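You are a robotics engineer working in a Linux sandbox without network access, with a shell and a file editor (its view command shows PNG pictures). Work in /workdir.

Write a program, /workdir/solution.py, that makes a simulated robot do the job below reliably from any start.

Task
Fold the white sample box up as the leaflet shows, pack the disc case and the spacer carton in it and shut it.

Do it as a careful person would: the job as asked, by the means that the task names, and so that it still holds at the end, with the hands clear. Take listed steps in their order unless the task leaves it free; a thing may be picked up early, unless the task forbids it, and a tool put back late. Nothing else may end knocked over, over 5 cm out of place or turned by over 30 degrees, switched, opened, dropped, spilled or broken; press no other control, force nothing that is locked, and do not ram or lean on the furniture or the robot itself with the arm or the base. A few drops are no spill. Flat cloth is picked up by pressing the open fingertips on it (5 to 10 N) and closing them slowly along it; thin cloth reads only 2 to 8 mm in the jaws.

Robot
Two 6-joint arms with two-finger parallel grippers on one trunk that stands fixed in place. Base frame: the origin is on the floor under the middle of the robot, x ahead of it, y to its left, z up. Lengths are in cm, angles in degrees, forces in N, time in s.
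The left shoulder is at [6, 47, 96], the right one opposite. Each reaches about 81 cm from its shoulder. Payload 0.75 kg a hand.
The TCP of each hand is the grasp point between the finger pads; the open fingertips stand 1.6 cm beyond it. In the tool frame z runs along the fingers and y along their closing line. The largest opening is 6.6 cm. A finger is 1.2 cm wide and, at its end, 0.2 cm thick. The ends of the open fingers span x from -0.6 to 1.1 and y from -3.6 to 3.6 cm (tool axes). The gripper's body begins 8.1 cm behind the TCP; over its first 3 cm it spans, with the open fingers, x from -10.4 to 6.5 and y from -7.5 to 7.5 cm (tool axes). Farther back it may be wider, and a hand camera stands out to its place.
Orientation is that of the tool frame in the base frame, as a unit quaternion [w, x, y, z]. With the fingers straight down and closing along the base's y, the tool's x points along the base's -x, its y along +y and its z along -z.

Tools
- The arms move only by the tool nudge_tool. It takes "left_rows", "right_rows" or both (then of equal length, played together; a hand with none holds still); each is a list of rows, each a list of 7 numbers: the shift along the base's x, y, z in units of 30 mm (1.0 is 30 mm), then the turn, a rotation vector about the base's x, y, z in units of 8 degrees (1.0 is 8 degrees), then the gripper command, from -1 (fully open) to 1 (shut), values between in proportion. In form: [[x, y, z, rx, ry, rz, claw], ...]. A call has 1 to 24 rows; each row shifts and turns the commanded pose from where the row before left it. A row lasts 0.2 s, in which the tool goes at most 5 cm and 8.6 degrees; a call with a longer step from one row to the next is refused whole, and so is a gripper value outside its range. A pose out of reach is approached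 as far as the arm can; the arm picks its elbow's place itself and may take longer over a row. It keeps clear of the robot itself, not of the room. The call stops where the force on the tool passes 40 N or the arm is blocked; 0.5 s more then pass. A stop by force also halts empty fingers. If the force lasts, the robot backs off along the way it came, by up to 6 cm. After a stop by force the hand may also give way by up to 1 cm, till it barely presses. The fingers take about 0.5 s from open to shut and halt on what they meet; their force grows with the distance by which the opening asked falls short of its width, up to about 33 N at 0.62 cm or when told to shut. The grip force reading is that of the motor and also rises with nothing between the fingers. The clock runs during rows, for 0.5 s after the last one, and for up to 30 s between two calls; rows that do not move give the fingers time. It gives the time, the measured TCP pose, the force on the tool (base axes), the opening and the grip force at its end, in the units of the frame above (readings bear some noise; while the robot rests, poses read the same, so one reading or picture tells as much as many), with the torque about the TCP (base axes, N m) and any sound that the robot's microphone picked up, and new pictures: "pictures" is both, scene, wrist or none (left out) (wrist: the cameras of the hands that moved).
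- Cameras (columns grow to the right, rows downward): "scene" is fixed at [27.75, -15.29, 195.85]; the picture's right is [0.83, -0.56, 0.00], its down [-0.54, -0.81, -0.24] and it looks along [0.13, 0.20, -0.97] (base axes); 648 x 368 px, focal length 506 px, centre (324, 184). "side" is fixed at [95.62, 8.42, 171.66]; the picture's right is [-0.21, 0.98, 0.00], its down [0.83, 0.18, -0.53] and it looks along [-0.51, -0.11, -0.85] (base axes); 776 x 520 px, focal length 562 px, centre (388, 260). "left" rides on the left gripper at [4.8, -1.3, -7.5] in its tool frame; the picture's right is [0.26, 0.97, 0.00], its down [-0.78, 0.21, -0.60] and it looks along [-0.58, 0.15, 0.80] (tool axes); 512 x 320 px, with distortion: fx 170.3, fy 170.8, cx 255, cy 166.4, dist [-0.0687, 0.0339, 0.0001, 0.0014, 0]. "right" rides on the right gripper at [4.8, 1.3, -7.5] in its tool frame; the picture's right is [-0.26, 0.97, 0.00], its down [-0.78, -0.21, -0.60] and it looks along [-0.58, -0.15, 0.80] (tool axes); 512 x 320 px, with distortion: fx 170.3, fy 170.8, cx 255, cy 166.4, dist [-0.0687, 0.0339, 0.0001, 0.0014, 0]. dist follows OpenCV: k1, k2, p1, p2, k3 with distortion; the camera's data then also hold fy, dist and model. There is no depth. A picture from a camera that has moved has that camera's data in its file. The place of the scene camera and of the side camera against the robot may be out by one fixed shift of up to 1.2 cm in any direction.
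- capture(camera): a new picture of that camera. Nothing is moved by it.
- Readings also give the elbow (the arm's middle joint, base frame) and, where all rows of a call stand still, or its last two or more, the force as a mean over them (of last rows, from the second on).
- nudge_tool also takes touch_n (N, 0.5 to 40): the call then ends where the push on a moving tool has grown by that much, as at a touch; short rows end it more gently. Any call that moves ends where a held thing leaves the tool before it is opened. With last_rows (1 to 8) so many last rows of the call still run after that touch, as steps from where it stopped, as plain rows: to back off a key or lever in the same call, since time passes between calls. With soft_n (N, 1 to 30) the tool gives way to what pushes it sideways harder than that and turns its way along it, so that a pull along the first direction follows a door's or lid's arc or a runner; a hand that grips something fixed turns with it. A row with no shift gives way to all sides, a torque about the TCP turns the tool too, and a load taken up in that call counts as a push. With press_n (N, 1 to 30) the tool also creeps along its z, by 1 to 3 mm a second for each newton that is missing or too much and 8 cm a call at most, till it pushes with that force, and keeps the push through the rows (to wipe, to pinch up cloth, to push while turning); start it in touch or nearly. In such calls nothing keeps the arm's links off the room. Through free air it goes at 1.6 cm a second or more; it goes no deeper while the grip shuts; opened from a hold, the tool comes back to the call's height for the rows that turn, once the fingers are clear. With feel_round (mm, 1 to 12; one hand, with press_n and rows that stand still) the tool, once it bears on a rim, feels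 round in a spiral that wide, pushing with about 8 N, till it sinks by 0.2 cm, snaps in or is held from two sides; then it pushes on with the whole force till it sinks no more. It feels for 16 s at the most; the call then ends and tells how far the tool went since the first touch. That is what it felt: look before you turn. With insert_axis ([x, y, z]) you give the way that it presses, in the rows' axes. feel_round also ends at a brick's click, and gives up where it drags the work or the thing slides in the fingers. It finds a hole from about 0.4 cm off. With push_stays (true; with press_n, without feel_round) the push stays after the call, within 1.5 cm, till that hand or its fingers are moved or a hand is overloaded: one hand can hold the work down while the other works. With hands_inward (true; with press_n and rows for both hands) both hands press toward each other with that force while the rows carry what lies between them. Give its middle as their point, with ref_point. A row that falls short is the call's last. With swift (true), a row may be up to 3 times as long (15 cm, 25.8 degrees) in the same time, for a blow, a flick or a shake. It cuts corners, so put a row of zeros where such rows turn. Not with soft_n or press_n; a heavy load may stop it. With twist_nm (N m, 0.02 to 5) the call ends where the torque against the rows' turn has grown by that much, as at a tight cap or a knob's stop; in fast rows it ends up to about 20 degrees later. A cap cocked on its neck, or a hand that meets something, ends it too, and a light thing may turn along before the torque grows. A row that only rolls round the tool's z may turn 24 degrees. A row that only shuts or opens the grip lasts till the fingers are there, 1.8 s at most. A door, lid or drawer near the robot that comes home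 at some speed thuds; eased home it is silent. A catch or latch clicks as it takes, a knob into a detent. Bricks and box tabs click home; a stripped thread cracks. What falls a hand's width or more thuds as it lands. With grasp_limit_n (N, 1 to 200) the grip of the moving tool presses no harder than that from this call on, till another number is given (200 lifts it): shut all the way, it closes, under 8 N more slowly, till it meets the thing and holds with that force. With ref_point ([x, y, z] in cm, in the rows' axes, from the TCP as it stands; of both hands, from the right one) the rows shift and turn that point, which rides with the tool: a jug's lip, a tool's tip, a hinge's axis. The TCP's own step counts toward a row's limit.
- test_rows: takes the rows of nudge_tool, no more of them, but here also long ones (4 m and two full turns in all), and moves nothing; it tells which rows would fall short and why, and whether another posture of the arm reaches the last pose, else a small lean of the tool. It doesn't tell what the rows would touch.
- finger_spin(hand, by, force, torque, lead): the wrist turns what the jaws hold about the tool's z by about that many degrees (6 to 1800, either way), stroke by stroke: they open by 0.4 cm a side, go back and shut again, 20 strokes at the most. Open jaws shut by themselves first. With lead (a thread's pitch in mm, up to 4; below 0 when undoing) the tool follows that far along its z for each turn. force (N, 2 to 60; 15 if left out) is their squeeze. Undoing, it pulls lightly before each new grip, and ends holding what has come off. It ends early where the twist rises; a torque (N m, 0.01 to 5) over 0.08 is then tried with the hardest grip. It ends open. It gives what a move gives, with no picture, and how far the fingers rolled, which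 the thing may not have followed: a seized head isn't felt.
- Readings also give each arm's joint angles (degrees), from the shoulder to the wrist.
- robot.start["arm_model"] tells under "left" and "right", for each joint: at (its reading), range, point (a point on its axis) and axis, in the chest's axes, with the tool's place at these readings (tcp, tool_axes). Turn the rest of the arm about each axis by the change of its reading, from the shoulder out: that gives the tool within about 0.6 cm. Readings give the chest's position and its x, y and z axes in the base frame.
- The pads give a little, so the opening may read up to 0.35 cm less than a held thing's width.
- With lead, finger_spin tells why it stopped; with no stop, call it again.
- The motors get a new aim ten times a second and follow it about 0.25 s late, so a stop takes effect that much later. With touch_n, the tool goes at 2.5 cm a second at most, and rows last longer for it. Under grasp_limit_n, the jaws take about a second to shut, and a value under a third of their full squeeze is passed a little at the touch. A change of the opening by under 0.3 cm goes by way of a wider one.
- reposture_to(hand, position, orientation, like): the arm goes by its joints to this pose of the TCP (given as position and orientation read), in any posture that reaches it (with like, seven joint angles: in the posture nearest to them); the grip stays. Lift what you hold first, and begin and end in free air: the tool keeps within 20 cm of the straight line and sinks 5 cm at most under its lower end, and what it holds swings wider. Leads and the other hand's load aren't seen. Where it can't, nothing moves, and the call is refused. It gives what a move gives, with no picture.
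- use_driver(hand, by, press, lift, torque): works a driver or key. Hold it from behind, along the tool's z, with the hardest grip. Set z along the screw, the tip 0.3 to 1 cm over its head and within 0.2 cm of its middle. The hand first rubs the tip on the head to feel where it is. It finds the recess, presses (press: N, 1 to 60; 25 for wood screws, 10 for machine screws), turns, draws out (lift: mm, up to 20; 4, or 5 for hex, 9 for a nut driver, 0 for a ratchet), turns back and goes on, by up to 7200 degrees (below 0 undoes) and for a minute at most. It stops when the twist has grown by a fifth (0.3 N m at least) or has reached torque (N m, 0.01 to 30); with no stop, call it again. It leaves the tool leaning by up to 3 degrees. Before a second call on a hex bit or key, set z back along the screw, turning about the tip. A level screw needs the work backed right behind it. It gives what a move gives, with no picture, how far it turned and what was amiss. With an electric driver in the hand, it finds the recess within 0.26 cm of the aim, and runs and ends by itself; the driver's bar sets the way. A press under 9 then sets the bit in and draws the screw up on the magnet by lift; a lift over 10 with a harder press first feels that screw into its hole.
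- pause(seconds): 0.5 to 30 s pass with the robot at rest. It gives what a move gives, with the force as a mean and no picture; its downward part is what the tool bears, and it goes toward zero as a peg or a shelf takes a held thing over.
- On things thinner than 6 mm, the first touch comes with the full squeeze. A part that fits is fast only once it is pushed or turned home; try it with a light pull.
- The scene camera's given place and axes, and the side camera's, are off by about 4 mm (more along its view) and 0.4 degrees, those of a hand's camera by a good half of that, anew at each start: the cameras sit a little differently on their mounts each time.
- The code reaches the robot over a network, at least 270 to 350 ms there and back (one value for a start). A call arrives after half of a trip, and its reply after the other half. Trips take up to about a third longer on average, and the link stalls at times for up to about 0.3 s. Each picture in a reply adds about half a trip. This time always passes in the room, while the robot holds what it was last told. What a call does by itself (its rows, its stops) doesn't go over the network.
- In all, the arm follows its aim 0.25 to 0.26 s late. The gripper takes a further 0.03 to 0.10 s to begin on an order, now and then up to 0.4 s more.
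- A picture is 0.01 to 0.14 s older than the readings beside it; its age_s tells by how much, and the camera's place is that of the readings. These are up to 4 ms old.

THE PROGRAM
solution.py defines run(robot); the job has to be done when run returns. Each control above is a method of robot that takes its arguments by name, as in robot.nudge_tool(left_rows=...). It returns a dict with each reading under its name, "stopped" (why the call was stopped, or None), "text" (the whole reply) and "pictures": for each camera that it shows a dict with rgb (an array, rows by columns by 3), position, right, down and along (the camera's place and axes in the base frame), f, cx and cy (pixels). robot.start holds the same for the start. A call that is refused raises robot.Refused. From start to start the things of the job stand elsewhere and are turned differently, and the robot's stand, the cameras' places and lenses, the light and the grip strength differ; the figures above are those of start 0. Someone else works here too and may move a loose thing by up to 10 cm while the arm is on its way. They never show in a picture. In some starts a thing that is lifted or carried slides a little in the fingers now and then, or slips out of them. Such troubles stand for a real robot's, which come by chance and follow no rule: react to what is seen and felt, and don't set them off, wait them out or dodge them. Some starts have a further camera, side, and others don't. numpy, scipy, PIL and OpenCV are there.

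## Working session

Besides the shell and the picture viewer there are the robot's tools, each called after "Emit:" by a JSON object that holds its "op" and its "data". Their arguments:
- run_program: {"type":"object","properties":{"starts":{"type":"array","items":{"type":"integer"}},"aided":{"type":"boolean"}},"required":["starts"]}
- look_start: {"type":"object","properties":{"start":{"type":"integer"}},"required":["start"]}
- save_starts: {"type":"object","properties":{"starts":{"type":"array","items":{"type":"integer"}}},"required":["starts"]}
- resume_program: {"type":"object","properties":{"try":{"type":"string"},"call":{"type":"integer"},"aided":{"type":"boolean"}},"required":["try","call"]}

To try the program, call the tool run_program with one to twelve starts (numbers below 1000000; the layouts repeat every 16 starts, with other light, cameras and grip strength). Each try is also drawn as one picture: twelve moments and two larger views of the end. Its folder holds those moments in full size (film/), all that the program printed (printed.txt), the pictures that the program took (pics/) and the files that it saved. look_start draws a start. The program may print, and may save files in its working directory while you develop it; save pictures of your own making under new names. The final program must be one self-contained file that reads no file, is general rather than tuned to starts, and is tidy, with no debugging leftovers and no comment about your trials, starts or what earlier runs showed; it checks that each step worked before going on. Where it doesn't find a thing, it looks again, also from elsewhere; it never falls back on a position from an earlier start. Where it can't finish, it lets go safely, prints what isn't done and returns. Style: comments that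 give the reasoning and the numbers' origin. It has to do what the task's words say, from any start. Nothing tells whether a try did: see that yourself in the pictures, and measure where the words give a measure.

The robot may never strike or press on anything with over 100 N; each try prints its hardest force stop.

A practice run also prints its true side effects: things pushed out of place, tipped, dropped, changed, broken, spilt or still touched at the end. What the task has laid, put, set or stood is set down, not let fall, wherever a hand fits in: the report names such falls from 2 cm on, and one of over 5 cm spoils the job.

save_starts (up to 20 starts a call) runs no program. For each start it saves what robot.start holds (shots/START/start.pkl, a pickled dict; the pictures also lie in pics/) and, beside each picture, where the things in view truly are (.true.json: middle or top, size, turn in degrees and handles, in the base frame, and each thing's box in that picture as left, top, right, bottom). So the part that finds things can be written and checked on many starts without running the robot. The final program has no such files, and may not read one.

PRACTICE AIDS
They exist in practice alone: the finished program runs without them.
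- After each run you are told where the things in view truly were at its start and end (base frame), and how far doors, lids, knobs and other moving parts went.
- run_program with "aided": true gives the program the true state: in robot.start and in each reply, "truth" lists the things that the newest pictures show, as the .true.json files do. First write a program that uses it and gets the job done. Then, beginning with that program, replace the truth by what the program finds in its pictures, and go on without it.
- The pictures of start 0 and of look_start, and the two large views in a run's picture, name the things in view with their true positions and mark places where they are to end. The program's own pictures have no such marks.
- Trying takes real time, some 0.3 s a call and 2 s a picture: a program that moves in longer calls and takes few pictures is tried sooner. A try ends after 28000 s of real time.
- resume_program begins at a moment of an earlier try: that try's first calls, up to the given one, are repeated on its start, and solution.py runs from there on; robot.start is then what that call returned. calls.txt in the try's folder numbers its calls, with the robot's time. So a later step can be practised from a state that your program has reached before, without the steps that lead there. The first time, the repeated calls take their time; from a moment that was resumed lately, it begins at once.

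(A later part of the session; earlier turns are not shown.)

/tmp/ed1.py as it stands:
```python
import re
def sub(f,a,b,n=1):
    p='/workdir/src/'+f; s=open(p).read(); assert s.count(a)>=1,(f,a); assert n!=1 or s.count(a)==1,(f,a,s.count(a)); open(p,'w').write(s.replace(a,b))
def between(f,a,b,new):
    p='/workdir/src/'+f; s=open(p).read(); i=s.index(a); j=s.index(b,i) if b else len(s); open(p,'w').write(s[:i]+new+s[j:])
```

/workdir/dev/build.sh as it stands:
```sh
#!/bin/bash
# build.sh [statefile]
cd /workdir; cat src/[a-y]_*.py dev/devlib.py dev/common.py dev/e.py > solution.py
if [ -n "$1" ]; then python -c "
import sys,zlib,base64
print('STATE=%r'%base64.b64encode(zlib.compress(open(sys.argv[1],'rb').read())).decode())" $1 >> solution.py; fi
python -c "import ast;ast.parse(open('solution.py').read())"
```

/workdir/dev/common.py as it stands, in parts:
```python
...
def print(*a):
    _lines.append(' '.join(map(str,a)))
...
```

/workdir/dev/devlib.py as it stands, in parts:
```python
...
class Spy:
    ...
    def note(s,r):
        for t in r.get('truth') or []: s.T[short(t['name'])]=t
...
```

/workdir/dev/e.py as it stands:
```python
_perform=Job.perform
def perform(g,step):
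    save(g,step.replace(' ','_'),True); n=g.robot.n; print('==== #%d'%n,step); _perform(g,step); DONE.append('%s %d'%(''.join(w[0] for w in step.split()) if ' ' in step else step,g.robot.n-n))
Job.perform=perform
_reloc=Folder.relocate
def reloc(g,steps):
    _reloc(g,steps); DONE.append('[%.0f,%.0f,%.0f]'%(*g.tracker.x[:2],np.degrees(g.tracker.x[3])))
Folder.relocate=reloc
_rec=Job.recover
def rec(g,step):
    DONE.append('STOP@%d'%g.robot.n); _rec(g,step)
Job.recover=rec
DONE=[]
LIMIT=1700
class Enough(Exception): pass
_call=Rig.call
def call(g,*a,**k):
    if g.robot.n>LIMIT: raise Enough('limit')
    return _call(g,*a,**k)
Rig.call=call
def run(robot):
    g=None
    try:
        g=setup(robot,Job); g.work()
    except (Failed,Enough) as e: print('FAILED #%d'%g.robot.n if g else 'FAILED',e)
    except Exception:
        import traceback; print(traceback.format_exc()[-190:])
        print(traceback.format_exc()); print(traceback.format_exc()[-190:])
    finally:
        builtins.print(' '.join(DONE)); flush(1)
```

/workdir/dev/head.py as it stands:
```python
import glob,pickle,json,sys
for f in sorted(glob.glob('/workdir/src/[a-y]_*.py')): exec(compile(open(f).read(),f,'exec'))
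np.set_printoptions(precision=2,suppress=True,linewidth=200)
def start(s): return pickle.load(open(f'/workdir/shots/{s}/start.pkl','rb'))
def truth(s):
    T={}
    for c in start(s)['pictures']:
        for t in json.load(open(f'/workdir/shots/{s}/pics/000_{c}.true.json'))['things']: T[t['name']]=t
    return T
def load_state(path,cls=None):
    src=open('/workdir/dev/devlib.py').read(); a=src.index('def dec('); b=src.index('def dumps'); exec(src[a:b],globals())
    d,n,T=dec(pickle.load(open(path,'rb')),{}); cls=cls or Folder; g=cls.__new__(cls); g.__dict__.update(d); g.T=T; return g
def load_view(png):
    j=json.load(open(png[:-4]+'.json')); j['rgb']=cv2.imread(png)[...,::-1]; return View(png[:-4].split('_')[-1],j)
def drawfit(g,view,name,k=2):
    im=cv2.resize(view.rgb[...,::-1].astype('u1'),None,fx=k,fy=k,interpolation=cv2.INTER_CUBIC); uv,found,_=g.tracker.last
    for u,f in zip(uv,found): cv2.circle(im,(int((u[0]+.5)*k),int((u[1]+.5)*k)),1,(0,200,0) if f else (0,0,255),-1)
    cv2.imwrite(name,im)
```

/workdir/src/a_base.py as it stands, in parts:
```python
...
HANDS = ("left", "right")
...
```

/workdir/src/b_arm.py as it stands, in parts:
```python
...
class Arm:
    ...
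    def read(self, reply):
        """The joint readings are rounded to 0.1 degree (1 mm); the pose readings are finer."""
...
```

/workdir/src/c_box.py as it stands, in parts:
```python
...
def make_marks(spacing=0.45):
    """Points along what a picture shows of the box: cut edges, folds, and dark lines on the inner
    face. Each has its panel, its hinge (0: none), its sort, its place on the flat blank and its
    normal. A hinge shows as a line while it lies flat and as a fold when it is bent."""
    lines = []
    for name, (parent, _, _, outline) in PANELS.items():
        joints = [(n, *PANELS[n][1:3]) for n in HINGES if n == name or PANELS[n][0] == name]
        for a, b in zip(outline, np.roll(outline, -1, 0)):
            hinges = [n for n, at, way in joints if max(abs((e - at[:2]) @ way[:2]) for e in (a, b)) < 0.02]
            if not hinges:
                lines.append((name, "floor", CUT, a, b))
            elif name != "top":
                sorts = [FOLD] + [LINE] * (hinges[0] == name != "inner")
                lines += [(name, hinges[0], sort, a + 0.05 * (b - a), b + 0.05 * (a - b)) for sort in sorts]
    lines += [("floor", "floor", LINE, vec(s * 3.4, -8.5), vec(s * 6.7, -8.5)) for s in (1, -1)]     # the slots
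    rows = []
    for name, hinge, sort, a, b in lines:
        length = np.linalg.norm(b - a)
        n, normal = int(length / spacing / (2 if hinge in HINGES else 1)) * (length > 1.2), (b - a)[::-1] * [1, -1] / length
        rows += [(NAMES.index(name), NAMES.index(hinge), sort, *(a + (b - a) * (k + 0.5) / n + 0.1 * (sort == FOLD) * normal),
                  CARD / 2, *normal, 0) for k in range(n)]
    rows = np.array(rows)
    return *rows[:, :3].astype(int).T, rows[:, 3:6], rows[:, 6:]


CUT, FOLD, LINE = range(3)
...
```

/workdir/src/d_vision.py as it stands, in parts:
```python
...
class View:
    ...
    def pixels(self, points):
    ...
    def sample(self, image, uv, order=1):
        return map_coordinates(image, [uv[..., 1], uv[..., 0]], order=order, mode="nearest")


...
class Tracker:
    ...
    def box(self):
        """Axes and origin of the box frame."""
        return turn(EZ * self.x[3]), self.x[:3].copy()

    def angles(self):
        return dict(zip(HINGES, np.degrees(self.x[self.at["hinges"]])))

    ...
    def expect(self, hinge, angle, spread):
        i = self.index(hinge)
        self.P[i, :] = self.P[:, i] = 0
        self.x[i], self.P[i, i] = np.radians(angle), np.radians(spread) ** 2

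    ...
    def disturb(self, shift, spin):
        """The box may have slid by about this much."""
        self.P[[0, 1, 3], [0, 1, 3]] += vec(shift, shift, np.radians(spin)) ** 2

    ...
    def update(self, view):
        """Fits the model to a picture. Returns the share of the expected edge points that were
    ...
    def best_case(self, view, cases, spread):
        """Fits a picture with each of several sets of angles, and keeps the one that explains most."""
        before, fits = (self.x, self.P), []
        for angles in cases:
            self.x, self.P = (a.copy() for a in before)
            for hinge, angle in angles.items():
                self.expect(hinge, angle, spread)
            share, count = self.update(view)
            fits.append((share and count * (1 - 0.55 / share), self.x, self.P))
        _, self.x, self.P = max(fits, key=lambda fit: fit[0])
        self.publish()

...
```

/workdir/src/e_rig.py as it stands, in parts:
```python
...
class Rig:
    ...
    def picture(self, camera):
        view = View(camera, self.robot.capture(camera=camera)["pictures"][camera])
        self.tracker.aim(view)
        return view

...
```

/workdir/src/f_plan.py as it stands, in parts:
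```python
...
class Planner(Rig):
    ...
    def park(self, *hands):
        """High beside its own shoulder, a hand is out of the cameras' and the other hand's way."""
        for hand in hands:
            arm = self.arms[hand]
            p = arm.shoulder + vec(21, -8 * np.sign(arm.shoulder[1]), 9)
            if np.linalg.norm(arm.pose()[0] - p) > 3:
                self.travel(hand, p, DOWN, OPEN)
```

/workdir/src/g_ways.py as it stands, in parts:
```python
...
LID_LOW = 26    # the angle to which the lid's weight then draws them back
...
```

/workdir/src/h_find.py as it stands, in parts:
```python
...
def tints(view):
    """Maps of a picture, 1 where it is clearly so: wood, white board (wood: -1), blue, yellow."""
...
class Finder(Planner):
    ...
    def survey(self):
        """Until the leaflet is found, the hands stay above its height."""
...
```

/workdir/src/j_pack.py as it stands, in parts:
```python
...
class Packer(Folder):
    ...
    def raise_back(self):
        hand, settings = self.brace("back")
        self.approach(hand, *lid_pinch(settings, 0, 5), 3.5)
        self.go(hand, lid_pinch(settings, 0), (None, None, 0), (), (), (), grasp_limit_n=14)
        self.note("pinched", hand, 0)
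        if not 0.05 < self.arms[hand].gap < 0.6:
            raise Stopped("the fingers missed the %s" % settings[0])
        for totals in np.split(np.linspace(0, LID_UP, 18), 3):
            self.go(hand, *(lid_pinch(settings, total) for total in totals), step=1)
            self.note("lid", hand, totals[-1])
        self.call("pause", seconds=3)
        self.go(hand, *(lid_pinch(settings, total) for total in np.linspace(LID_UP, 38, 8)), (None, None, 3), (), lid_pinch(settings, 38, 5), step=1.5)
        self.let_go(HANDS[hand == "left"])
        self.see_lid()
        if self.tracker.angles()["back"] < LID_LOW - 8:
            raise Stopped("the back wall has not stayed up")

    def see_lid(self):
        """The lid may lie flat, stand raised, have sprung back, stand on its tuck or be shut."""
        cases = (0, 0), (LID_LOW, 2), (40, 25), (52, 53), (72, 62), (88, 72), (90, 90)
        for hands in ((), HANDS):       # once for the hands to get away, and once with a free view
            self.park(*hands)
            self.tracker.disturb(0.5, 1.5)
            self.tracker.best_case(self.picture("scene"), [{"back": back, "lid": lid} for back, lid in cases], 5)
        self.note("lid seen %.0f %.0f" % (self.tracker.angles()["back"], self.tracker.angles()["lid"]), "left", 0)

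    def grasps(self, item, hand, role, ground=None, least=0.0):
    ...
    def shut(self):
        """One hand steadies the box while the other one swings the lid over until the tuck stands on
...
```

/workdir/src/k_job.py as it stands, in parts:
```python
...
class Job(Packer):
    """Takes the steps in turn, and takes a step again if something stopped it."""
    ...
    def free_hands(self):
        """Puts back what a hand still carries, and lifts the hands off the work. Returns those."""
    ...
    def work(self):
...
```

```bash
cd /workdir && tail -4 runs/057_start5/out.txt | cut -c1-200; grep -i heard runs/057_start5/out.txt | tail -3; cat > dev/t21.py <<'E'
exec(open('/workdir/dev/head.py').read())
import time
g=load_state(sys.argv[1],Job); T=g.tracker
v=load_view(sys.argv[2]); T.disturb(.5,1.5)
x,P=T.x.copy(),T.P.copy(); best=-1
for back,lid in (0, 0), (LID_LOW, 2), (40, 25), (52, 53), (72, 62), (88, 72), (90, 90):
    T.x,T.P=x.copy(),P.copy(); T.expect('back',back,3); T.expect('lid',lid,5); t=time.time(); s,n=T.update(v); sc=s and round(n*(1-.55/s)); print(back,lid,'%.2f'%s,n,sc,T.x[:3],np.degrees(T.x[3]).round(1),T.angles()['back'].round(),T.angles()['lid'].round(),'%.1fs'%(time.time()-t))
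    if sc>best: best=sc; drawfit(g,v,'/tmp/a.png',3)
im=cv2.imread('/tmp/a.png'); uv=v.pixels(T.x[:3])*3; cv2.imwrite(sys.argv[3],im[max(0,int(uv[1])-220):int(uv[1])+180,max(0,int(uv[0])-260):int(uv[0])+200])
E
python dev/t21.py runs/056_start5/state_packed.pkl runs/057_start5/pics/1197_scene.png /tmp/b1.png;python dev/t21.py runs/056_start5/state_packed.pkl runs/056_start5/pics/1183_scene.png /tmp/b2.png; python -c "
import cv2,numpy as np
cv2.imwrite('/tmp/a.png',np.hstack([cv2.imread('/tmp/b%d.png'%i) for i in (1,2)]))"
```

```text
   #1105 left 168.5 gap 0.00 g18 F [ 2. -4. -1.] miss [ 0.26 -0.17 -0.05] inner=99 top=80 LBE=92 LS=91 front=90 back=88 RFE=90 LW=90 LFE=90 lid=80 RBE=90 RS=90 tuck=93 RW=93 box 40.0 -0.6 0
   #1106 pressed 0.0 gap 0.00 g19 F [ 4. -6.  5.] miss [-0.01  0.15 -0.6 ] inner=99 top=80 LBE=90 LS=91 front=90 back=88 RFE=90 LW=90 LFE=90 lid=95 RBE=90 RS=90 tuck=86 RW=93 box 40.0 -0.6 0
#1111 measured back guess 90 seen 90.0+-2.0 true 87.4; lid guess 90 seen 90.0+-8.0 true 91.3; fit 0.00 0 box off [-0.18  0.82] 0.6
{'inner': 99.3, 'top': 79.8, 'left back ear': 89.5, 'left side': 90.6, 'front': 89.5, 'back': 87.4, 'right front ear': 89.6, 'left wing': 89.7, 'left front ear': 89.6, 'lid': 91.3, 'right back ear': 8
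0 0 0.00 71 0.0 [39.74  0.22 74.11] 5.6 0.0 0.0 0.1s
26 2 0.00 77 0.0 [39.74  0.22 74.11] 5.6 26.0 2.0 0.1s
40 25 0.67 95 17 [39.38  0.87 74.11] 6.0 49.0 43.0 0.1s
52 53 0.52 86 -5 [39.25  1.96 74.1 ] 6.1 53.0 55.0 0.1s
72 62 0.71 87 19 [39.82 -0.66 74.11] 6.3 81.0 73.0 0.1s
88 72 0.96 53 23 [39.65  0.41 74.11] 5.5 92.0 82.0 0.1s
90 90 0.90 52 20 [39.64  0.34 74.11] 5.5 91.0 89.0 0.1s
0 0 0.00 81 0.0 [39.74  0.22 74.11] 5.6 0.0 0.0 0.1s
26 2 0.00 79 0.0 [39.74  0.22 74.11] 5.6 26.0 2.0 0.1s
40 25 0.69 127 25 [40.06  0.07 74.11] 6.3 45.0 36.0 0.1s
52 53 0.73 107 27 [40.    0.09 74.11] 6.5 51.0 52.0 0.1s
72 62 0.64 79 11 [40.07 -0.14 74.11] 6.3 80.0 73.0 0.1s
88 72 0.78 43 13 [40.23 -0.11 74.11] 6.1 93.0 80.0 0.1s
90 90 0.85 52 18 [40.27 -0.1  74.11] 6.3 92.0 91.0 0.1s
```

View /tmp/a.png

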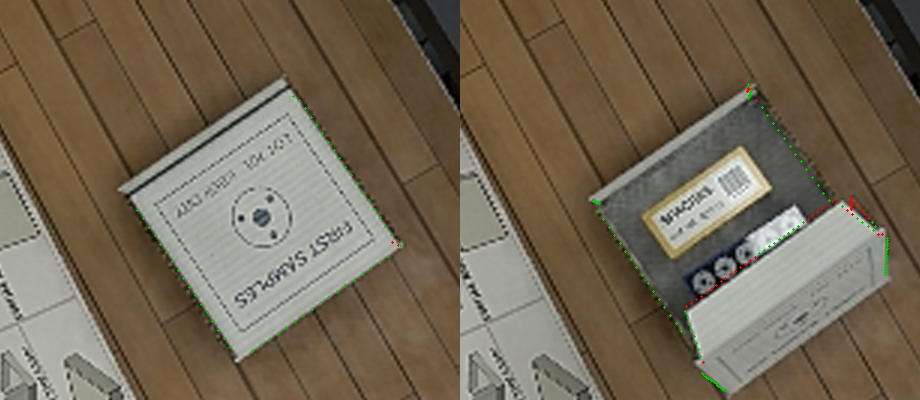

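```bash
cd /workdir && cat > /tmp/e4.py <<'E'
exec(open('/tmp/ed1.py').read())
sub('c_box.py','''            elif name != "top":
                sorts = [FOLD] + [LINE] * (hinges[0] == name != "inner")''','''            else:
                sorts = [FOLD] + [LINE] * (hinges[0] == name and name not in ("top", "inner"))''')
sub('d_vision.py','count * (1 - 0.55 / share)','count * (1 - 0.7 / share)')
sub('d_vision.py','fits.append((share and count * (1 - 0.7 / share), self.x, self.P))','fits.append((count * (1 - 0.7 / share) if share else -np.inf, self.x, self.P))')
between('j_pack.py','        """The lid may lie flat','        self.note("lid seen','''        """The lid may lie flat, stand raised, have sprung back, stand on its tuck or be shut. While
        the spacer's colour shows in the box, it is none of the last."""
        cases = [{"back": back, "lid": lid} for back, lid in ((0, 0), (LID_LOW, 2), (40, 25), (52, 53), (72, 62), (90, 90))]
        for hands in ((), HANDS):       # once for the hands to get away, and once with a free view
            self.park(*hands)
            view, (B, c) = self.picture("scene"), self.tracker.box()
            within = view.pixels(np.mgrid[-7:7:40j, -7:1:20j, 2:3].reshape(3, -1).T @ B.T + c)
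            self.tracker.disturb(0.5, 1.5)
            self.tracker.best_case(view, cases[:-1] if view.sample(tints(view)["yellow"], within).mean() > 0.04 else cases, 4)
''')
sub('j_pack.py','it is none of the last.','it is not shut.')
sub('j_pack.py','''        self.note("lid seen %.0f %.0f" % (self.tracker.angles()["back"], self.tracker.angles()["lid"]), "left", 0)''','''        self.note("lid seen %.0f %.0f" % (self.tracker.angles()["back"], self.tracker.angles()["lid"]), "left", 0)
        return self.tracker.angles()["back"] + self.tracker.angles()["lid"]''')
sub('j_pack.py','''        self.see_lid()
        if self.tracker.angles()["back"] < LID_LOW - 8:''','''        if self.see_lid() < LID_LOW - 10:''')
sub('j_pack.py','''        self.see_lid()
        if min(self.tracker.angles()[hinge] for hinge in ("back", "lid")) < 84:''','''        if self.see_lid() < 170:''')
E
python /tmp/e4.py; sed -i 's/\.55/.7/; s/; best=-1/; best=-99; B,c=T.box(); T.aim(v); print("yellow",v.sample(tints(v)["yellow"],v.pixels(np.mgrid[-7:7:40j, -7:1:20j, 2:3].reshape(3, -1).T @ B.T + c)).mean())/' dev/t21.py; python dev/t21.py runs/056_start5/state_packed.pkl runs/057_start5/pics/1197_scene.png /tmp/b1.png;python dev/t21.py runs/056_start5/state_packed.pkl runs/056_start5/pics/1183_scene.png /tmp/b2.png; python dev/t21.py runs/060_start117/state_lid.pkl runs/060_start117/pics/1062_scene.png /tmp/b2.png; (python dev/dry.py all 0 1 2 3 4 5 6 7 > /tmp/d1.txt &  python dev/dry.py all 8 9 10 11 12 13 14 15 > /tmp/d2.txt; wait); cat /tmp/d1.txt /tmp/d2.txt
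```

```text
yellow 0.0
0 0 0.00 82 0.0 [39.74  0.22 74.11] 5.6 0.0 0.0 0.1s
26 2 0.00 92 0.0 [39.74  0.22 74.11] 5.6 26.0 2.0 0.1s
40 25 0.64 108 -10 [39.48 -0.04 74.11] 5.5 46.0 44.0 0.1s
52 53 0.65 103 -8 [39.34  1.28 74.1 ] 5.8 49.0 44.0 0.1s
72 62 0.69 82 -1 [39.72 -0.6  74.11] 5.8 81.0 71.0 0.1s
88 72 0.91 79 18 [39.7   0.02 74.11] 5.7 88.0 85.0 0.1s
90 90 0.87 73 14 [39.68  0.   74.11] 5.8 88.0 91.0 0.1s
yellow 0.047586888
0 0 0.00 86 0.0 [39.74  0.22 74.11] 5.6 0.0 0.0 0.1s
26 2 0.00 91 0.0 [39.74  0.22 74.11] 5.6 26.0 2.0 0.1s
40 25 0.62 126 -15 [40.02  0.52 74.11] 6.4 46.0 37.0 0.1s
52 53 0.72 118 3 [40.02  0.6  74.11] 7.5 52.0 52.0 0.1s
72 62 0.59 83 -15 [39.99  0.51 74.11] 6.4 85.0 72.0 0.1s
88 72 0.78 64 7 [40.25  0.03 74.11] 6.1 93.0 82.0 0.1s
90 90 0.82 79 12 [40.2   0.46 74.11] 6.4 99.0 82.0 0.1s
yellow 0.045949165
0 0 0.67 200 -9 [41.63 -4.15 74.02] 6.4 7.0 13.0 0.1s
26 2 0.80 216 26 [41.6  -4.01 74.02] 7.0 24.0 1.0 0.1s
40 25 0.79 215 25 [41.59 -3.97 74.02] 7.4 26.0 0.0 0.1s
52 53 0.56 138 -33 [41.58 -3.99 74.02] 7.0 47.0 50.0 0.1s
72 62 0.52 73 -26 [41.59 -3.99 74.02] 7.1 79.0 75.0 0.1s
88 72 0.84 91 15 [41.65 -4.35 74.02] 6.7 97.0 82.0 0.1s
90 90 0.83 86 13 [41.67 -4.42 74.02] 6.7 96.0 84.0 0.1s
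0: <disc r (26, 0, 0)->63,-18,75 a3> [left side: l 40,9,36 n2] [right back ear: r 44,-1,8 n3] [front: r 40,5,29 n2] [left wing: r 48,3,29 n4] <disc r (30, 0, 0)> [spacer carton: l 46,5,22 n2] <spac l (30, 0, 0)> 8s
1: <disc r (-26, 0, 0)->63,-30,15 a7> [left back ear: r 41,-8,16 n6] [front: r 37,-2,23 n2] [left wing: r 49,-4,37 n3] <disc r (-18, 0, 0)> <rake spac r 1 46> <rake spac r 1 38> <rake spac r 0 38> <rake spac r 0 25> <spac r (-10, 0, 0)> [lid: r 49,-4,23 n1] 13s
2: <disc r (-26, 0, 0)->67,-28,30 a7> <spac l (-26, 2, -10)->35,50,150 a10> [left back ear: l 40,-1,17 n6] [front: r 42,-1,17 n2] [left wing: r 44,-3,10 n4] <disc r (18, 0, 0)> [spacer carton: r 42,1,10 n2] <spac l (-25, 0, 0)> 22s
3: <disc r (-26, 2, 0)->67,-20,15 a4> [left back ear: l 45,-4,2 n12] <disc r (25, 0, 0)> <rake spac l 1 38> <spac l (-38, 3.8, 10)->63,16,120 a2> [spacer carton: r 43,-0,2 n2] <spac l (25, 0, 0)> 8s
4: <spac r (14, 0, 0)->61,-32,0 a8> [left back ear: r 40,-4,23 n6] [front: l 36,-2,23 n2] [left wing: r 34,-12,-12 n3] <disc l (-26, 0, 10)->63,12,150 a0> [disc case: r 36,-10,-12 n2] <disc l (-25, 0, 0)> <spac r (0, 0, 0)> 19s
5: [left side: l 40,-1,6 n7] [front: l 40,-1,-1 n6] <disc r (18, 0, 0)> <spac r (-10, 0, 0)> 11s
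6: <disc r (26, 0, 0)->67,-28,60 a8> <spac r (-26, 3.8, 10)->65,-16,15 a3> [left side: l 39,12,51 n2] [right back ear: r 41,-8,16 n5] [front: r 37,2,30 n1] [left wing: r 51,-0,51 n3] <disc r (-25, 0, 0)> <spac r (-25, 0, 0)> [lid: r 51,2,30 n1] 18s
7: <disc r (14, 0, 10)->67,-24,45 a6> <spac l (26, 0, 0)->29,66,75 a25> [left back ear: l 40,0,10 n6] [front: r 44,-2,17 n2] [left wing: r 46,-2,17 n4] <disc r (18, 0, 0)> [spacer carton: r 46,2,10 n2] <spac l (25, 0, 0)> 29s
8: [left side: l 39,-2,12 n8] [front: r 41,-2,-2 n5] <disc r (10, 0, 0)> <spac r (0, 0, 0)> 10s
9: [inner: l 42,2,42 n3] [tuck: r 48,2,28 n5] <disc r (30, 0, 0)> <spac r (-25, 0, 0)> 13s
10: <disc r (26, 0, 0)->67,-28,60 a8> [left back ear: l 40,0,15 n6] [front: r 44,-2,15 n2] <disc r (18, 0, 0)> <rake spac r 1 38> <rake spac r 0 46> <spac r (26, 2, 10)->63,-16,0 a1> <spac r (18, 0, 0)> 14s
11: <disc r (0, 0, 0)->37,-32,0 a8> [inner: r 39,-1,-7 n8] <disc r (10, 0, 0)> <spac r (0, 0, 0)> 2s
12: [left side: r 42,-3,-5 n13] <disc r (18, 0, 0)> <spac r (0, 0, 0)> 4s
13: [right side: l 39,-1,-4 n12] <disc r (10, 0, 0)> <spac r (0, 0, 0)> 4s
14: <disc r (26, 0, 10)->25,-32,0 a8> [right back ear: r 43,-4,6 n11] <disc r (18, 0, 0)> <spac r (0, 0, 0)> 6s
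15: <disc r (26, 0, 0)->67,-20,0 a5> <spac r (-26, 0, 0)->59,-30,15 a6> [left back ear: r 40,-0,17 n6] [front: r 42,-2,17 n2] [left wing: l 38,-8,-4 n4] <disc r (-25, 0, 0)> <spac r (-10, 0, 0)> 17s
```

```bash
cd /workdir && sed -i 's/within).mean() > 0.04/within).mean() > 0.012/' src/j_pack.py && cat >> src/k_job.py <<'E'


def run(robot):
    job = Job(robot)
    try:
        job.survey()
        job.work()
    except (Failed, robot.Refused) as failure:
        with suppress(Failed, robot.Refused):
            job.free_hands()
            job.park(*HANDS)
        print("Not done, because %s: %s" % (failure, ", ".join(job.todo)))
E
sed -i 's/^LIMIT=1700/LIMIT=1800/' dev/e.py; dev/build.sh; time python dev/fake.py 5 2>&1 | tail -5 | cut -c1-300
```

```text
rs 39 [40,-1,6] ls 48 lbe 15 rbe 17 lfe 17 rfe 15 inner 41 raise 15 [40,-1,-1] front 51 tuck 31 lw 31 rw 31 STOP@428 STOP@454 STOP@480 STOP@506 STOP@532
FAILED #558 the back wall has not stayed up
real	0m24.419s
user	0m24.104s
sys	0m0.320s
```

Emit:
{"op": "run_program", "data": {"starts": [128,129,130,131,132,133,134,136,137,138,139,140], "aided": true}}

```text
start 128: the program ran to its end; ended at 3379 s after 1636 calls; force stops 18, the hardest at 57 N; side effects: none; picture: runs/062_start128/film.png
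truly, at the start (base frame, cm): white sample box middle [33.7, 9.0, 74.1], turned 36.0 degrees; disc case middle [61.1, -11.1, 75.1], turned -116.0 degrees; white sample box inside top [33.6, 9.1, 74.3], turned 36.0 degrees; spacer carton middle [65.5, 12.3, 75.1], turned -20.0 degrees; white sample box right back ear middle [36.2, 25.3, 74.1], turned to 0.0 degrees (shut 90.0, open 0.0); leaflet middle [51.7, 46.5, 87.3], turned -38.0 degrees; white sample box right side middle [43.1, 15.9, 74.1], turned to 0.0 degrees (shut 90.0, open 0.0); white sample box right lid wing middle [28.5, 34.0, 74.1], turned to 0.0 degrees (shut 90.0, open 0.0); white sample box back wall middle [26.7, 18.4, 74.1], turned to -0.0 degrees (shut 90.0, open 0.0); white sample box lid middle [20.1, 27.5, 74.1], turned to 0.0 degrees (shut 90.0, open 0.0); white sample box right front ear middle [50.1, 6.4, 74.1], turned to -0.0 degrees (shut 90.0, open 0.0); white sample box lid flap middle [13.8, 36.1, 74.1], turned to 0.0 degrees (shut 90.0, open 0.0); white sample box left back ear middle [17.3, 11.5, 74.1], turned to 0.0 degrees (shut 90.0, open 0.0); white sample box front wall middle [40.6, -0.5, 74.1], turned to -0.0 degrees (shut 90.0, open 0.0); white sample box left side middle [24.2, 2.0, 74.1], turned to 0.0 degrees (shut 90.0, open 0.0); white sample box wall top middle [42.3, -2.8, 74.1], turned to -0.0 degrees (shut 90.0, open 0.0)
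truly, at the end (base frame, cm): white sample box middle [44.7, 4.2, 74.1], turned 19.0 degrees; disc case middle [43.0, 8.1, 75.4], turned -163.0 degrees; white sample box inside top [44.6, 4.4, 74.3], turned 19.0 degrees; spacer carton middle [45.5, 1.6, 75.4], turned 20.0 degrees; white sample box lid flap middle [35.3, 31.6, 84.1], turned to 83.0 degrees (shut 90.0, open 0.0); white sample box left lid wing middle [29.5, 21.6, 80.1], turned to 89.4 degrees (shut 90.0, open 0.0); white sample box lid middle [37.5, 25.0, 78.2], turned to 26.1 degrees (shut 90.0, open 0.0); white sample box right lid wing middle [45.9, 27.2, 80.1], turned to 92.6 degrees (shut 90.0, open 0.0); leaflet middle [51.7, 46.5, 87.3], turned -38.0 degrees; white sample box left back ear middle [35.5, 11.1, 76.8], turned to 77.2 degrees (shut 90.0, open 0.0); white sample box back wall middle [40.8, 15.3, 74.2], turned to 1.1 degrees (shut 90.0, open 0.0); white sample box right back ear middle [47.6, 15.1, 76.7], turned to 80.8 degrees (shut 90.0, open 0.0)
truly, parts that move: white sample box right back ear turns from 90 (shut) to 0 (open) degrees: 0 at the start, -77.3 to 155.5 on the way, 80.8 at the end; white sample box right side turns from 90 (shut) to 0 (open) degrees: 0 at the start, 0 to 162 on the way, 89.5 at the end; white sample box right lid wing turns from 90 (shut) to 0 (open) degrees: 0 at the start, 0 to 155.6 on the way, 92.6 at the end; white sample box back wall turns from 90 (shut) to 0 (open) degrees: -0 at the start, -2.1 to 17.6 on the way, 1.1 at the end; white sample box lid turns from 90 (shut) to 0 (open) degrees: 0 at the start, -0.9 to 66.4 on the way, 26.1 at the end; white sample box right front ear turns from 90 (shut) to 0 (open) degrees: -0 at the start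, -76.9 to 151.4 on the way, 89.6 at the end; white sample box lid flap turns from 90 (shut) to 0 (open) degrees: 0 at the start, 0 to 139.6 on the way, 83 at the end; white sample box left back ear turns from 90 (shut) to 0 (open) degrees: 0 at the start, -70.4 to 150.6 on the way, 77.2 at the end
STOP@66 rs 198 [43,-2,11] ls 141 lbe 23 rbe 32 lfe 22 rfe 20 inner 124 raise 18 [37,4,25] STOP@771 front 64 tuck 97 [46,1,23] lw 145 rw 94 [47,1,27] back 39 STOP@1242 dc 38 [44,5,19] STOP@1323 sc 63 STOP@1448 STOP@1486 STOP@1524 STOP@1560 STOP@1599
FAILED #1636 the lid has not stayed shut

start 129: the program ran to its end; ended at 2772 s after 1289 calls; force stops 7, the hardest at 48 N; side effects: none; picture: runs/062_start129/film.png
truly, at the start (base frame, cm): white sample box middle [37.0, 10.0, 74.1], turned 51.0 degrees; disc case middle [58.3, -10.4, 75.1], turned 51.0 degrees; white sample box inside top [36.9, 10.1, 74.3], turned 51.0 degrees; spacer carton middle [68.9, -15.9, 75.1], turned 115.0 degrees; white sample box right back ear middle [35.2, 26.5, 74.1], turned to 0.0 degrees (shut 90.0, open 0.0); white sample box right side middle [44.3, 19.2, 74.1], turned to 0.0 degrees (shut 90.0, open 0.0); white sample box back wall middle [27.9, 17.4, 74.1], turned to -0.0 degrees (shut 90.0, open 0.0); leaflet middle [58.6, 31.6, 87.3], turned -43.0 degrees; white sample box right lid wing middle [25.6, 32.9, 74.1], turned to 0.0 degrees (shut 90.0, open 0.0); white sample box lid middle [19.1, 24.4, 74.1], turned to 0.0 degrees (shut 90.0, open 0.0); white sample box right front ear middle [53.5, 11.8, 74.1], turned to -0.0 degrees (shut 90.0, open 0.0); white sample box left back ear middle [20.6, 8.2, 74.1], turned to 0.0 degrees (shut 90.0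, open 0.0); white sample box front wall middle [46.1, 2.7, 74.1], turned to -0.0 degrees (shut 90.0, open 0.0); white sample box left side middle [29.7, 0.9, 74.1], turned to 0.0 degrees (shut 90.0, open 0.0); white sample box wall top middle [48.4, 0.9, 74.1], turned to -0.0 degrees (shut 90.0, open 0.0); white sample box left lid wing middle [12.2, 16.3, 74.1], turned to 0.0 degrees (shut 90.0, open 0.0)
truly, at the end (base frame, cm): white sample box middle [48.3, 0.8, 74.1], turned 26.0 degrees; disc case middle [46.5, 4.1, 75.4], turned 25.0 degrees; white sample box inside top [48.2, 0.9, 74.3], turned 26.0 degrees; spacer carton middle [49.7, -1.9, 75.4], turned 26.0 degrees; white sample box lid flap middle [34.5, 29.6, 78.0], turned to 70.9 degrees (shut 90.0, open 0.0); white sample box left lid wing middle [30.5, 17.8, 77.2], turned to 89.8 degrees (shut 90.0, open 0.0); white sample box right lid wing middle [46.0, 25.2, 77.2], turned to 96.8 degrees (shut 90.0, open 0.0); white sample box lid middle [38.4, 21.4, 75.2], turned to 0.6 degrees (shut 90.0, open 0.0); leaflet middle [58.6, 31.6, 87.3], turned -43.0 degrees
truly, parts that move: white sample box right back ear turns from 90 (shut) to 0 (open) degrees: 0 at the start, -78.4 to 148.8 on the way, 84.4 at the end; white sample box right side turns from 90 (shut) to 0 (open) degrees: 0 at the start, 0 to 162.3 on the way, 88.8 at the end; white sample box back wall turns from 90 (shut) to 0 (open) degrees: -0 at the start, -2.1 to 52.8 on the way, 4.1 at the end; white sample box right lid wing turns from 90 (shut) to 0 (open) degrees: 0 at the start, 0 to 162.3 on the way, 96.8 at the end; white sample box lid turns from 90 (shut) to 0 (open) degrees: 0 at the start, -1.2 to 16.1 on the way, 0.6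 at the end; white sample box right front ear turns from 90 (shut) to 0 (open) degrees: -0 at the start, -78 to 153.9 on the way, 89.6 at the end; white sample box left back ear turns from 90 (shut) to 0 (open) degrees: 0 at the start, -76.3 to 155.1 on the way, 86.3 at the end; white sample box front wall turns from 90 (shut) to 0 (open) degrees: -0 at the start, -0.2 to 90.6 on the way, 89.5 at the end
ls 137 rs 91 [40,-4,22] lbe 32 rbe 19 lfe 20 rfe 24 inner 98 raise 17 [35,2,29] front 70 [50,0,48] tuck 76 lw 167 rw 76 back 25 dc 25 sc 94 [48,1,25] STOP@1105 STOP@1142 STOP@1180 STOP@1213 STOP@1252
FAILED #1289 the lid has not stayed shut

start 130: the program ran to its end; ended at 2564 s after 1231 calls; force stops 9, the hardest at 61 N; side effects: none; picture: runs/062_start130/film.png
truly, at the start (base frame, cm): white sample box middle [38.5, 22.9, 74.1], turned 52.0 degrees; disc case middle [60.9, -16.0, 75.1], turned -143.0 degrees; white sample box inside top [38.4, 23.0, 74.3], turned 52.0 degrees; spacer carton middle [50.0, -6.8, 75.1], turned -16.0 degrees; leaflet middle [61.9, 37.4, 87.3], turned -58.0 degrees; white sample box right side middle [45.7, 32.1, 74.1], turned to 0.0 degrees (shut 90.0, open 0.0); white sample box right back ear middle [36.5, 39.3, 74.1], turned to 0.0 degrees (shut 90.0, open 0.0); white sample box right front ear middle [55.0, 24.9, 74.1], turned to -0.0 degrees (shut 90.0, open 0.0); white sample box back wall middle [29.3, 30.1, 74.1], turned to -0.0 degrees (shut 90.0, open 0.0); white sample box front wall middle [47.7, 15.7, 74.1], turned to -0.0 degrees (shut 90.0, open 0.0); white sample box wall top middle [50.0, 13.9, 74.1], turned to -0.0 degrees (shut 90.0, open 0.0); white sample box inner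 wall middle [52.2, 12.1, 74.1], turned to -0.0 degrees (shut 90.0, open 0.0); white sample box left side middle [31.3, 13.7, 74.1], turned to 0.0 degrees (shut 90.0, open 0.0); white sample box right lid wing middle [26.8, 45.7, 74.1], turned to 0.0 degrees (shut 90.0, open 0.0); white sample box left back ear middle [22.1, 20.9, 74.1], turned to 0.0 degrees (shut 90.0, open 0.0); white sample box left front ear middle [40.5, 6.5, 74.1], turned to -0.0 degrees (shut 90.0, open 0.0)
truly, at the end (base frame, cm): white sample box middle [43.3, 3.0, 74.1], turned 23.0 degrees; disc case middle [41.7, 6.9, 75.4], turned -161.0 degrees; white sample box inside top [43.3, 3.2, 74.3], turned 23.0 degrees; spacer carton middle [44.4, 0.3, 75.4], turned 23.0 degrees; white sample box lid flap middle [31.0, 32.3, 78.6], turned to 75.7 degrees (shut 90.0, open 0.0); white sample box left lid wing middle [26.4, 20.8, 77.7], turned to 89.4 degrees (shut 90.0, open 0.0); white sample box right lid wing middle [42.2, 27.5, 77.7], turned to 96.2 degrees (shut 90.0, open 0.0); white sample box lid middle [34.5, 24.1, 75.7], turned to -3.3 degrees (shut 90.0, open 0.0); leaflet middle [62.2, 37.5, 87.3], turned -57.0 degrees; white sample box back wall middle [38.8, 13.8, 74.5], turned to 8.6 degrees (shut 90.0, open 0.0); white sample box left back ear middle [34.0, 8.8, 76.7], turned to 86.5 degrees (shut 90.0, open 0.0); white sample box right back ear middle [45.6, 13.8, 76.7], turned to 84.9 degrees (shut 90.0, open 0.0)
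truly, parts that move: white sample box right side turns from 90 (shut) to 0 (open) degrees: 0 at the start, 0 to 162.4 on the way, 89.7 at the end; white sample box right back ear turns from 90 (shut) to 0 (open) degrees: 0 at the start, -78.5 to 149.5 on the way, 84.9 at the end; white sample box right front ear turns from 90 (shut) to 0 (open) degrees: -0 at the start, -78.1 to 155.8 on the way, 89.6 at the end; white sample box back wall turns from 90 (shut) to 0 (open) degrees: -0 at the start, -2 to 73.5 on the way, 8.6 at the end; white sample box front wall turns from 90 (shut) to 0 (open) degrees: -0 at the start, -0.3 to 90.6 on the way, 89.4 at the end; white sample box wall top turns from 90 (shut) to 0 (open) degrees: -0 at the start, -0.1 to 94 on the way, 89.7 at the end; white sample box inner wall turns from 90 (shut) to 0 (open) degrees: -0 at the start, -0 to 154.8 on the way, 89.5 at the end; white sample box left side turns from 90 (shut) to 0 (open) degrees: 0 at the start, 0 to 161.9 on the way, 89.2 at the end
ls 101 rs 90 [41,-2,17] lbe 34 rbe 20 lfe 22 rfe 22 inner 103 raise 18 [35,2,24] front 63 tuck 235 [46,-1,20] lw 85 rw 77 back 23 dc 26 [43,3,22] sc 40 STOP@1084 STOP@1121 STOP@1148 STOP@1173 STOP@1200
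FAILED #1231 the box is not to be seen

start 131: the program ran to its end; ended at 3058 s after 1488 calls; force stops 22, the hardest at 50 N; side effects: none; picture: runs/062_start131/film.png
truly, at the start (base frame, cm): white sample box middle [39.3, 9.7, 74.1], turned 65.0 degrees; disc case middle [58.9, -6.5, 75.1], turned -101.0 degrees; white sample box inside top [39.1, 9.8, 74.3], turned 65.0 degrees; spacer carton middle [66.6, 15.8, 75.1], turned -91.0 degrees; white sample box right side middle [44.1, 20.4, 74.1], turned to 0.0 degrees (shut 90.0, open 0.0); white sample box right back ear middle [33.5, 25.2, 74.1], turned to 0.0 degrees (shut 90.0, open 0.0); white sample box back wall middle [28.6, 14.6, 74.1], turned to -0.0 degrees (shut 90.0, open 0.0); white sample box left side middle [34.4, -1.0, 74.1], turned to 0.0 degrees (shut 90.0, open 0.0); white sample box left front ear middle [45.1, -5.8, 74.1], turned to -0.0 degrees (shut 90.0, open 0.0); white sample box right lid wing middle [22.6, 29.1, 74.1], turned to 0.0 degrees (shut 90.0, open 0.0); white sample box right front ear middle [54.8, 15.5, 74.1], turned to -0.0 degrees (shut 90.0, open 0.0); white sample box lid middle [18.4, 19.2, 74.1], turned to 0.0 degrees (shut 90.0, open 0.0); white sample box front wall middle [49.9, 4.8, 74.1], turned to -0.0 degrees (shut 90.0, open 0.0); white sample box left back ear middle [23.8, 3.9, 74.1], turned to 0.0 degrees (shut 90.0, open 0.0); white sample box wall top middle [52.6, 3.6, 74.1], turned to -0.0 degrees (shut 90.0, open 0.0); white sample box inner wall middle [55.1, 2.4, 74.1], turned to -0.0 degrees (shut 90.0, open 0.0)
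truly, at the end (base frame, cm): white sample box middle [43.9, 3.7, 74.1], turned 24.0 degrees; disc case middle [42.6, 7.0, 75.4], turned -157.0 degrees; white sample box inside top [43.9, 3.8, 74.3], turned 24.0 degrees; spacer carton middle [45.4, 0.8, 75.4], turned 24.0 degrees; leaflet middle [42.1, 51.7, 87.3], turned -33.0 degrees; white sample box back wall middle [40.2, 12.1, 76.7], turned to 87.5 degrees (shut 90.0, open 0.0); white sample box left back ear middle [34.6, 9.2, 76.7], turned to 89.4 degrees (shut 90.0, open 0.0); white sample box right back ear middle [46.1, 14.3, 76.7], turned to 89.4 degrees (shut 90.0, open 0.0)
truly, parts that move: white sample box right side turns from 90 (shut) to 0 (open) degrees: 0 at the start, 0 to 161.4 on the way, 89.5 at the end; white sample box right back ear turns from 90 (shut) to 0 (open) degrees: 0 at the start, -74.9 to 149.7 on the way, 89.4 at the end; white sample box back wall turns from 90 (shut) to 0 (open) degrees: -0 at the start, -1.3 to 90.5 on the way, 87.5 at the end; white sample box left side turns from 90 (shut) to 0 (open) degrees: 0 at the start, 0 to 154.5 on the way, 89.5 at the end; white sample box left front ear turns from 90 (shut) to 0 (open) degrees: -0 at the start, -50.3 to 160 on the way, 89.6 at the end; white sample box right lid wing turns from 90 (shut) to 0 (open) degrees: 0 at the start, 0 to 162.4 on the way, 96.8 at the end; white sample box right front ear turns from 90 (shut) to 0 (open) degrees: -0 at the start, -74.5 to 153.5 on the way, 89.6 at the end; white sample box lid turns from 90 (shut) to 0 (open) degrees: 0 at the start, -1.7 to 93.3 on the way, 92.1 at the end
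ls 182 rs 112 [40,-0,19] lbe 32 STOP@414 rbe 22 lfe 24 rfe 22 inner 163 raise 19 [37,4,27] front 69 [46,-0,21] tuck 297 lw 168 rw 114 back 21 dc 31 [44,4,24] sc 60 lid 41
   #1487 lid seen 88 90 0.0 gap 6.60 g0 F [ 2. -0.  1.] miss [-0.1   0.14 -0.29] RS=90 RBE=89 back=88 LS=90 LFE=90 RW=97 RFE=90 lid=92 front=89 LBE=89 top=90 inner=90 LW=90 tuck=88 box 43.9 3.7 0

start 132: the program ran to its end; ended at 3552 s after 1801 calls; force stops 45, the hardest at 45 N; side effects: none; picture: runs/062_start132/film.png
truly, at the start (base frame, cm): white sample box middle [34.3, 11.7, 74.1], turned 44.0 degrees; disc case middle [64.8, 14.3, 75.1], turned -39.0 degrees; white sample box inside top [34.2, 11.9, 74.3], turned 44.0 degrees; spacer carton middle [52.7, -9.4, 75.1], turned 98.0 degrees; leaflet middle [47.5, 41.8, 87.3], turned -54.0 degrees; white sample box right back ear middle [34.5, 28.3, 74.1], turned to 0.0 degrees (shut 90.0, open 0.0); white sample box right side middle [42.7, 19.9, 74.1], turned to 0.0 degrees (shut 90.0, open 0.0); white sample box right lid wing middle [25.7, 35.8, 74.1], turned to 0.0 degrees (shut 90.0, open 0.0); white sample box right front ear middle [50.9, 11.6, 74.1], turned to -0.0 degrees (shut 90.0, open 0.0); white sample box left front ear middle [34.2, -4.8, 74.1], turned to -0.0 degrees (shut 90.0, open 0.0); white sample box left side middle [26.0, 3.5, 74.1], turned to 0.0 degrees (shut 90.0, open 0.0); white sample box back wall middle [26.1, 20.1, 74.1], turned to -0.0 degrees (shut 90.0, open 0.0); white sample box front wall middle [42.6, 3.4, 74.1], turned to -0.0 degrees (shut 90.0, open 0.0); white sample box wall top middle [44.6, 1.3, 74.1], turned to -0.0 degrees (shut 90.0, open 0.0); white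 sample box lid middle [18.3, 28.1, 74.1], turned to 0.0 degrees (shut 90.0, open 0.0); white sample box inner wall middle [46.6, -0.7, 74.1], turned to -0.0 degrees (shut 90.0, open 0.0)
truly, at the end (base frame, cm): white sample box middle [50.5, -8.0, 74.2], turned 38.0 degrees; disc case middle [64.8, 14.3, 75.1], turned -39.0 degrees; white sample box inside top [50.4, -7.9, 74.3], turned 38.0 degrees; spacer carton middle [62.2, -32.3, 75.1], turned 0.0 degrees; white sample box lid flap middle [30.0, 17.9, 75.7], turned to 47.1 degrees (shut 90.0, open 0.0); white sample box lid middle [36.3, 10.0, 74.1], turned to 0.1 degrees (shut 90.0, open 0.0); white sample box right lid wing middle [44.5, 16.9, 74.2], turned to 0.5 degrees (shut 90.0, open 0.0); white sample box left lid wing middle [27.7, 3.6, 74.2], turned to 0.4 degrees (shut 90.0, open 0.0); white sample box back wall middle [43.2, 1.2, 74.2], turned to -0.1 degrees (shut 90.0, open 0.0); white sample box left back ear middle [39.7, -4.5, 76.7], turned to 77.7 degrees (shut 90.0, open 0.0); white sample box right back ear middle [49.8, 3.1, 76.7], turned to 83.3 degrees (shut 90.0, open 0.0); leaflet middle [47.5, 41.8, 87.3], turned -54.0 degrees; white sample box right side middle [57.7, -2.3, 76.7], turned to 90.5 degrees (shut 90.0, open 0.0); white sample box left side middle [43.4, -13.7, 76.7], turned to 90.4 degrees (shut 90.0, open 0.0); white sample box inner wall middle [55.8, -14.6, 76.8], turned to 90.5 degrees (shut 90.0, open 0.0); white sample box wall top middle [56.0, -14.9, 79.3], turned to 88.7 degrees (shut 90.0, open 0.0)
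truly, parts that move: white sample box right back ear turns from 90 (shut) to 0 (open) degrees: 0 at the start, -77.8 to 150.4 on the way, 83.3 at the end; white sample box right side turns from 90 (shut) to 0 (open) degrees: 0 at the start, 0 to 162.2 on the way, 90.5 at the end; white sample box right lid wing turns from 90 (shut) to 0 (open) degrees: 0 at the start, 0 to 0.6 on the way, 0.5 at the end; white sample box right front ear turns from 90 (shut) to 0 (open) degrees: -0 at the start, -77.4 to 154.9 on the way, 89.6 at the end; white sample box left front ear turns from 90 (shut) to 0 (open) degrees: -0 at the start, -76.2 to 154.3 on the way, 89.6 at the end; white sample box left side turns from 90 (shut) to 0 (open) degrees: 0 at the start, 0 to 161.8 on the way, 90.4 at the end; white sample box back wall turns from 90 (shut) to 0 (open) degrees: -0 at the start, -1.8 to 0.7 on the way, -0.1 at the end; white sample box front wall turns from 90 (shut) to 0 (open) degrees: -0 at the start, -0.3 to 90.6 on the way, 89.4 at the end
STOP@53 STOP@427 ls 137 rs 230 [40,-6,25] lbe 36 rbe 26 lfe 22 rfe 22 inner 110 raise 16 [37,1,33] front 70 [50,-2,46] STOP@1421 [50,-3,46] STOP@1732
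FAILED #1801 limit

start 133: the program ran to its end; ended at 2197 s after 995 calls; force stops 6, the hardest at 48 N; side effects: none; picture: runs/062_start133/film.png
truly, at the start (base frame, cm): white sample box middle [38.2, -2.6, 74.1], turned -1.0 degrees; disc case middle [33.4, -30.8, 75.1], turned -81.0 degrees; white sample box inside top [38.2, -2.4, 74.3], turned -1.0 degrees; spacer carton middle [51.9, -30.3, 75.1], turned -156.0 degrees; white sample box back wall middle [38.3, 9.2, 74.1], turned to -0.0 degrees (shut 90.0, open 0.0); white sample box left back ear middle [26.6, 9.2, 74.1], turned to 0.0 degrees (shut 90.0, open 0.0); white sample box left side middle [26.5, -2.4, 74.1], turned to 0.0 degrees (shut 90.0, open 0.0); white sample box right back ear middle [50.0, 9.0, 74.1], turned to 0.0 degrees (shut 90.0, open 0.0); white sample box lid middle [38.4, 20.4, 74.1], turned to 0.0 degrees (shut 90.0, open 0.0); white sample box right side middle [49.9, -2.7, 74.1], turned to 0.0 degrees (shut 90.0, open 0.0); white sample box left lid wing middle [27.7, 20.8, 74.1], turned to 0.0 degrees (shut 90.0, open 0.0); white sample box front wall middle [38.0, -14.3, 74.1], turned to -0.0 degrees (shut 90.0, open 0.0); white sample box right lid wing middle [49.1, 20.6, 74.1], turned to 0.0 degrees (shut 90.0, open 0.0); white sample box left front ear middle [26.3, -14.2, 74.1], turned to -0.0 degrees (shut 90.0, open 0.0); white sample box wall top middle [38.0, -17.2, 74.1], turned to -0.0 degrees (shut 90.0, open 0.0); white sample box inner wall middle [38.0, -20.0, 74.1], turned to -0.0 degrees (shut 90.0, open 0.0)
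truly, at the end (base frame, cm): white sample box middle [41.4, 2.0, 74.1], turned -3.0 degrees; disc case middle [41.6, 6.0, 75.4], turned -4.0 degrees; white sample box inside top [41.4, 2.2, 74.3], turned -3.0 degrees; spacer carton middle [41.1, -1.1, 75.4], turned 176.0 degrees; white sample box left back ear middle [35.6, 11.2, 76.7], turned to 89.4 degrees (shut 90.0, open 0.0); white sample box back wall middle [41.9, 11.3, 76.7], turned to 87.5 degrees (shut 90.0, open 0.0); white sample box wall top middle [40.9, -6.8, 79.3], turned to 87.4 degrees (shut 90.0, open 0.0)
truly, parts that move: white sample box back wall turns from 90 (shut) to 0 (open) degrees: -0 at the start, -1.1 to 90.5 on the way, 87.5 at the end; white sample box left back ear turns from 90 (shut) to 0 (open) degrees: 0 at the start, -75.2 to 157.7 on the way, 89.4 at the end; white sample box left side turns from 90 (shut) to 0 (open) degrees: 0 at the start, 0 to 161.4 on the way, 89.5 at the end; white sample box right back ear turns from 90 (shut) to 0 (open) degrees: 0 at the start, -76.8 to 156.3 on the way, 89.5 at the end; white sample box lid turns from 90 (shut) to 0 (open) degrees: 0 at the start, -1.2 to 92.9 on the way, 92.2 at the end; white sample box right side turns from 90 (shut) to 0 (open) degrees: 0 at the start, 0 to 161.9 on the way, 90.8 at the end; white sample box left lid wing turns from 90 (shut) to 0 (open) degrees: 0 at the start, 0 to 159.6 on the way, 89.8 at the end; white sample box front wall turns from 90 (shut) to 0 (open) degrees: -0 at the start, -0.2 to 90.6 on the way, 89.4 at the end
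rs 123 [41,14,-14] ls 119 lbe 22 rbe 23 lfe 23 rfe 17 inner 122 [42,2,0] raise 31 front 67 tuck 86 lw 68 rw 84 back 25 dc 27 sc 37 lid 34
   #995 lid seen 87 91 0.0 gap 6.59 g0 F [-1. -0.  1.] miss [-0.16 -0.22  0.03] back=88 LBE=89 LS=90 RBE=90 lid=92 RS=91 LW=90 front=89 RW=96 LFE=90 top=87 inner=92 tuck=88 RFE=90 box 41.4 2.0 0

start 134: the program ran to its end; ended at 3742 s after 1801 calls; force stops 4, the hardest at 46 N; side effects: flatbox is still touched; flatbox left side is still touched; picture: runs/062_start134/film.png
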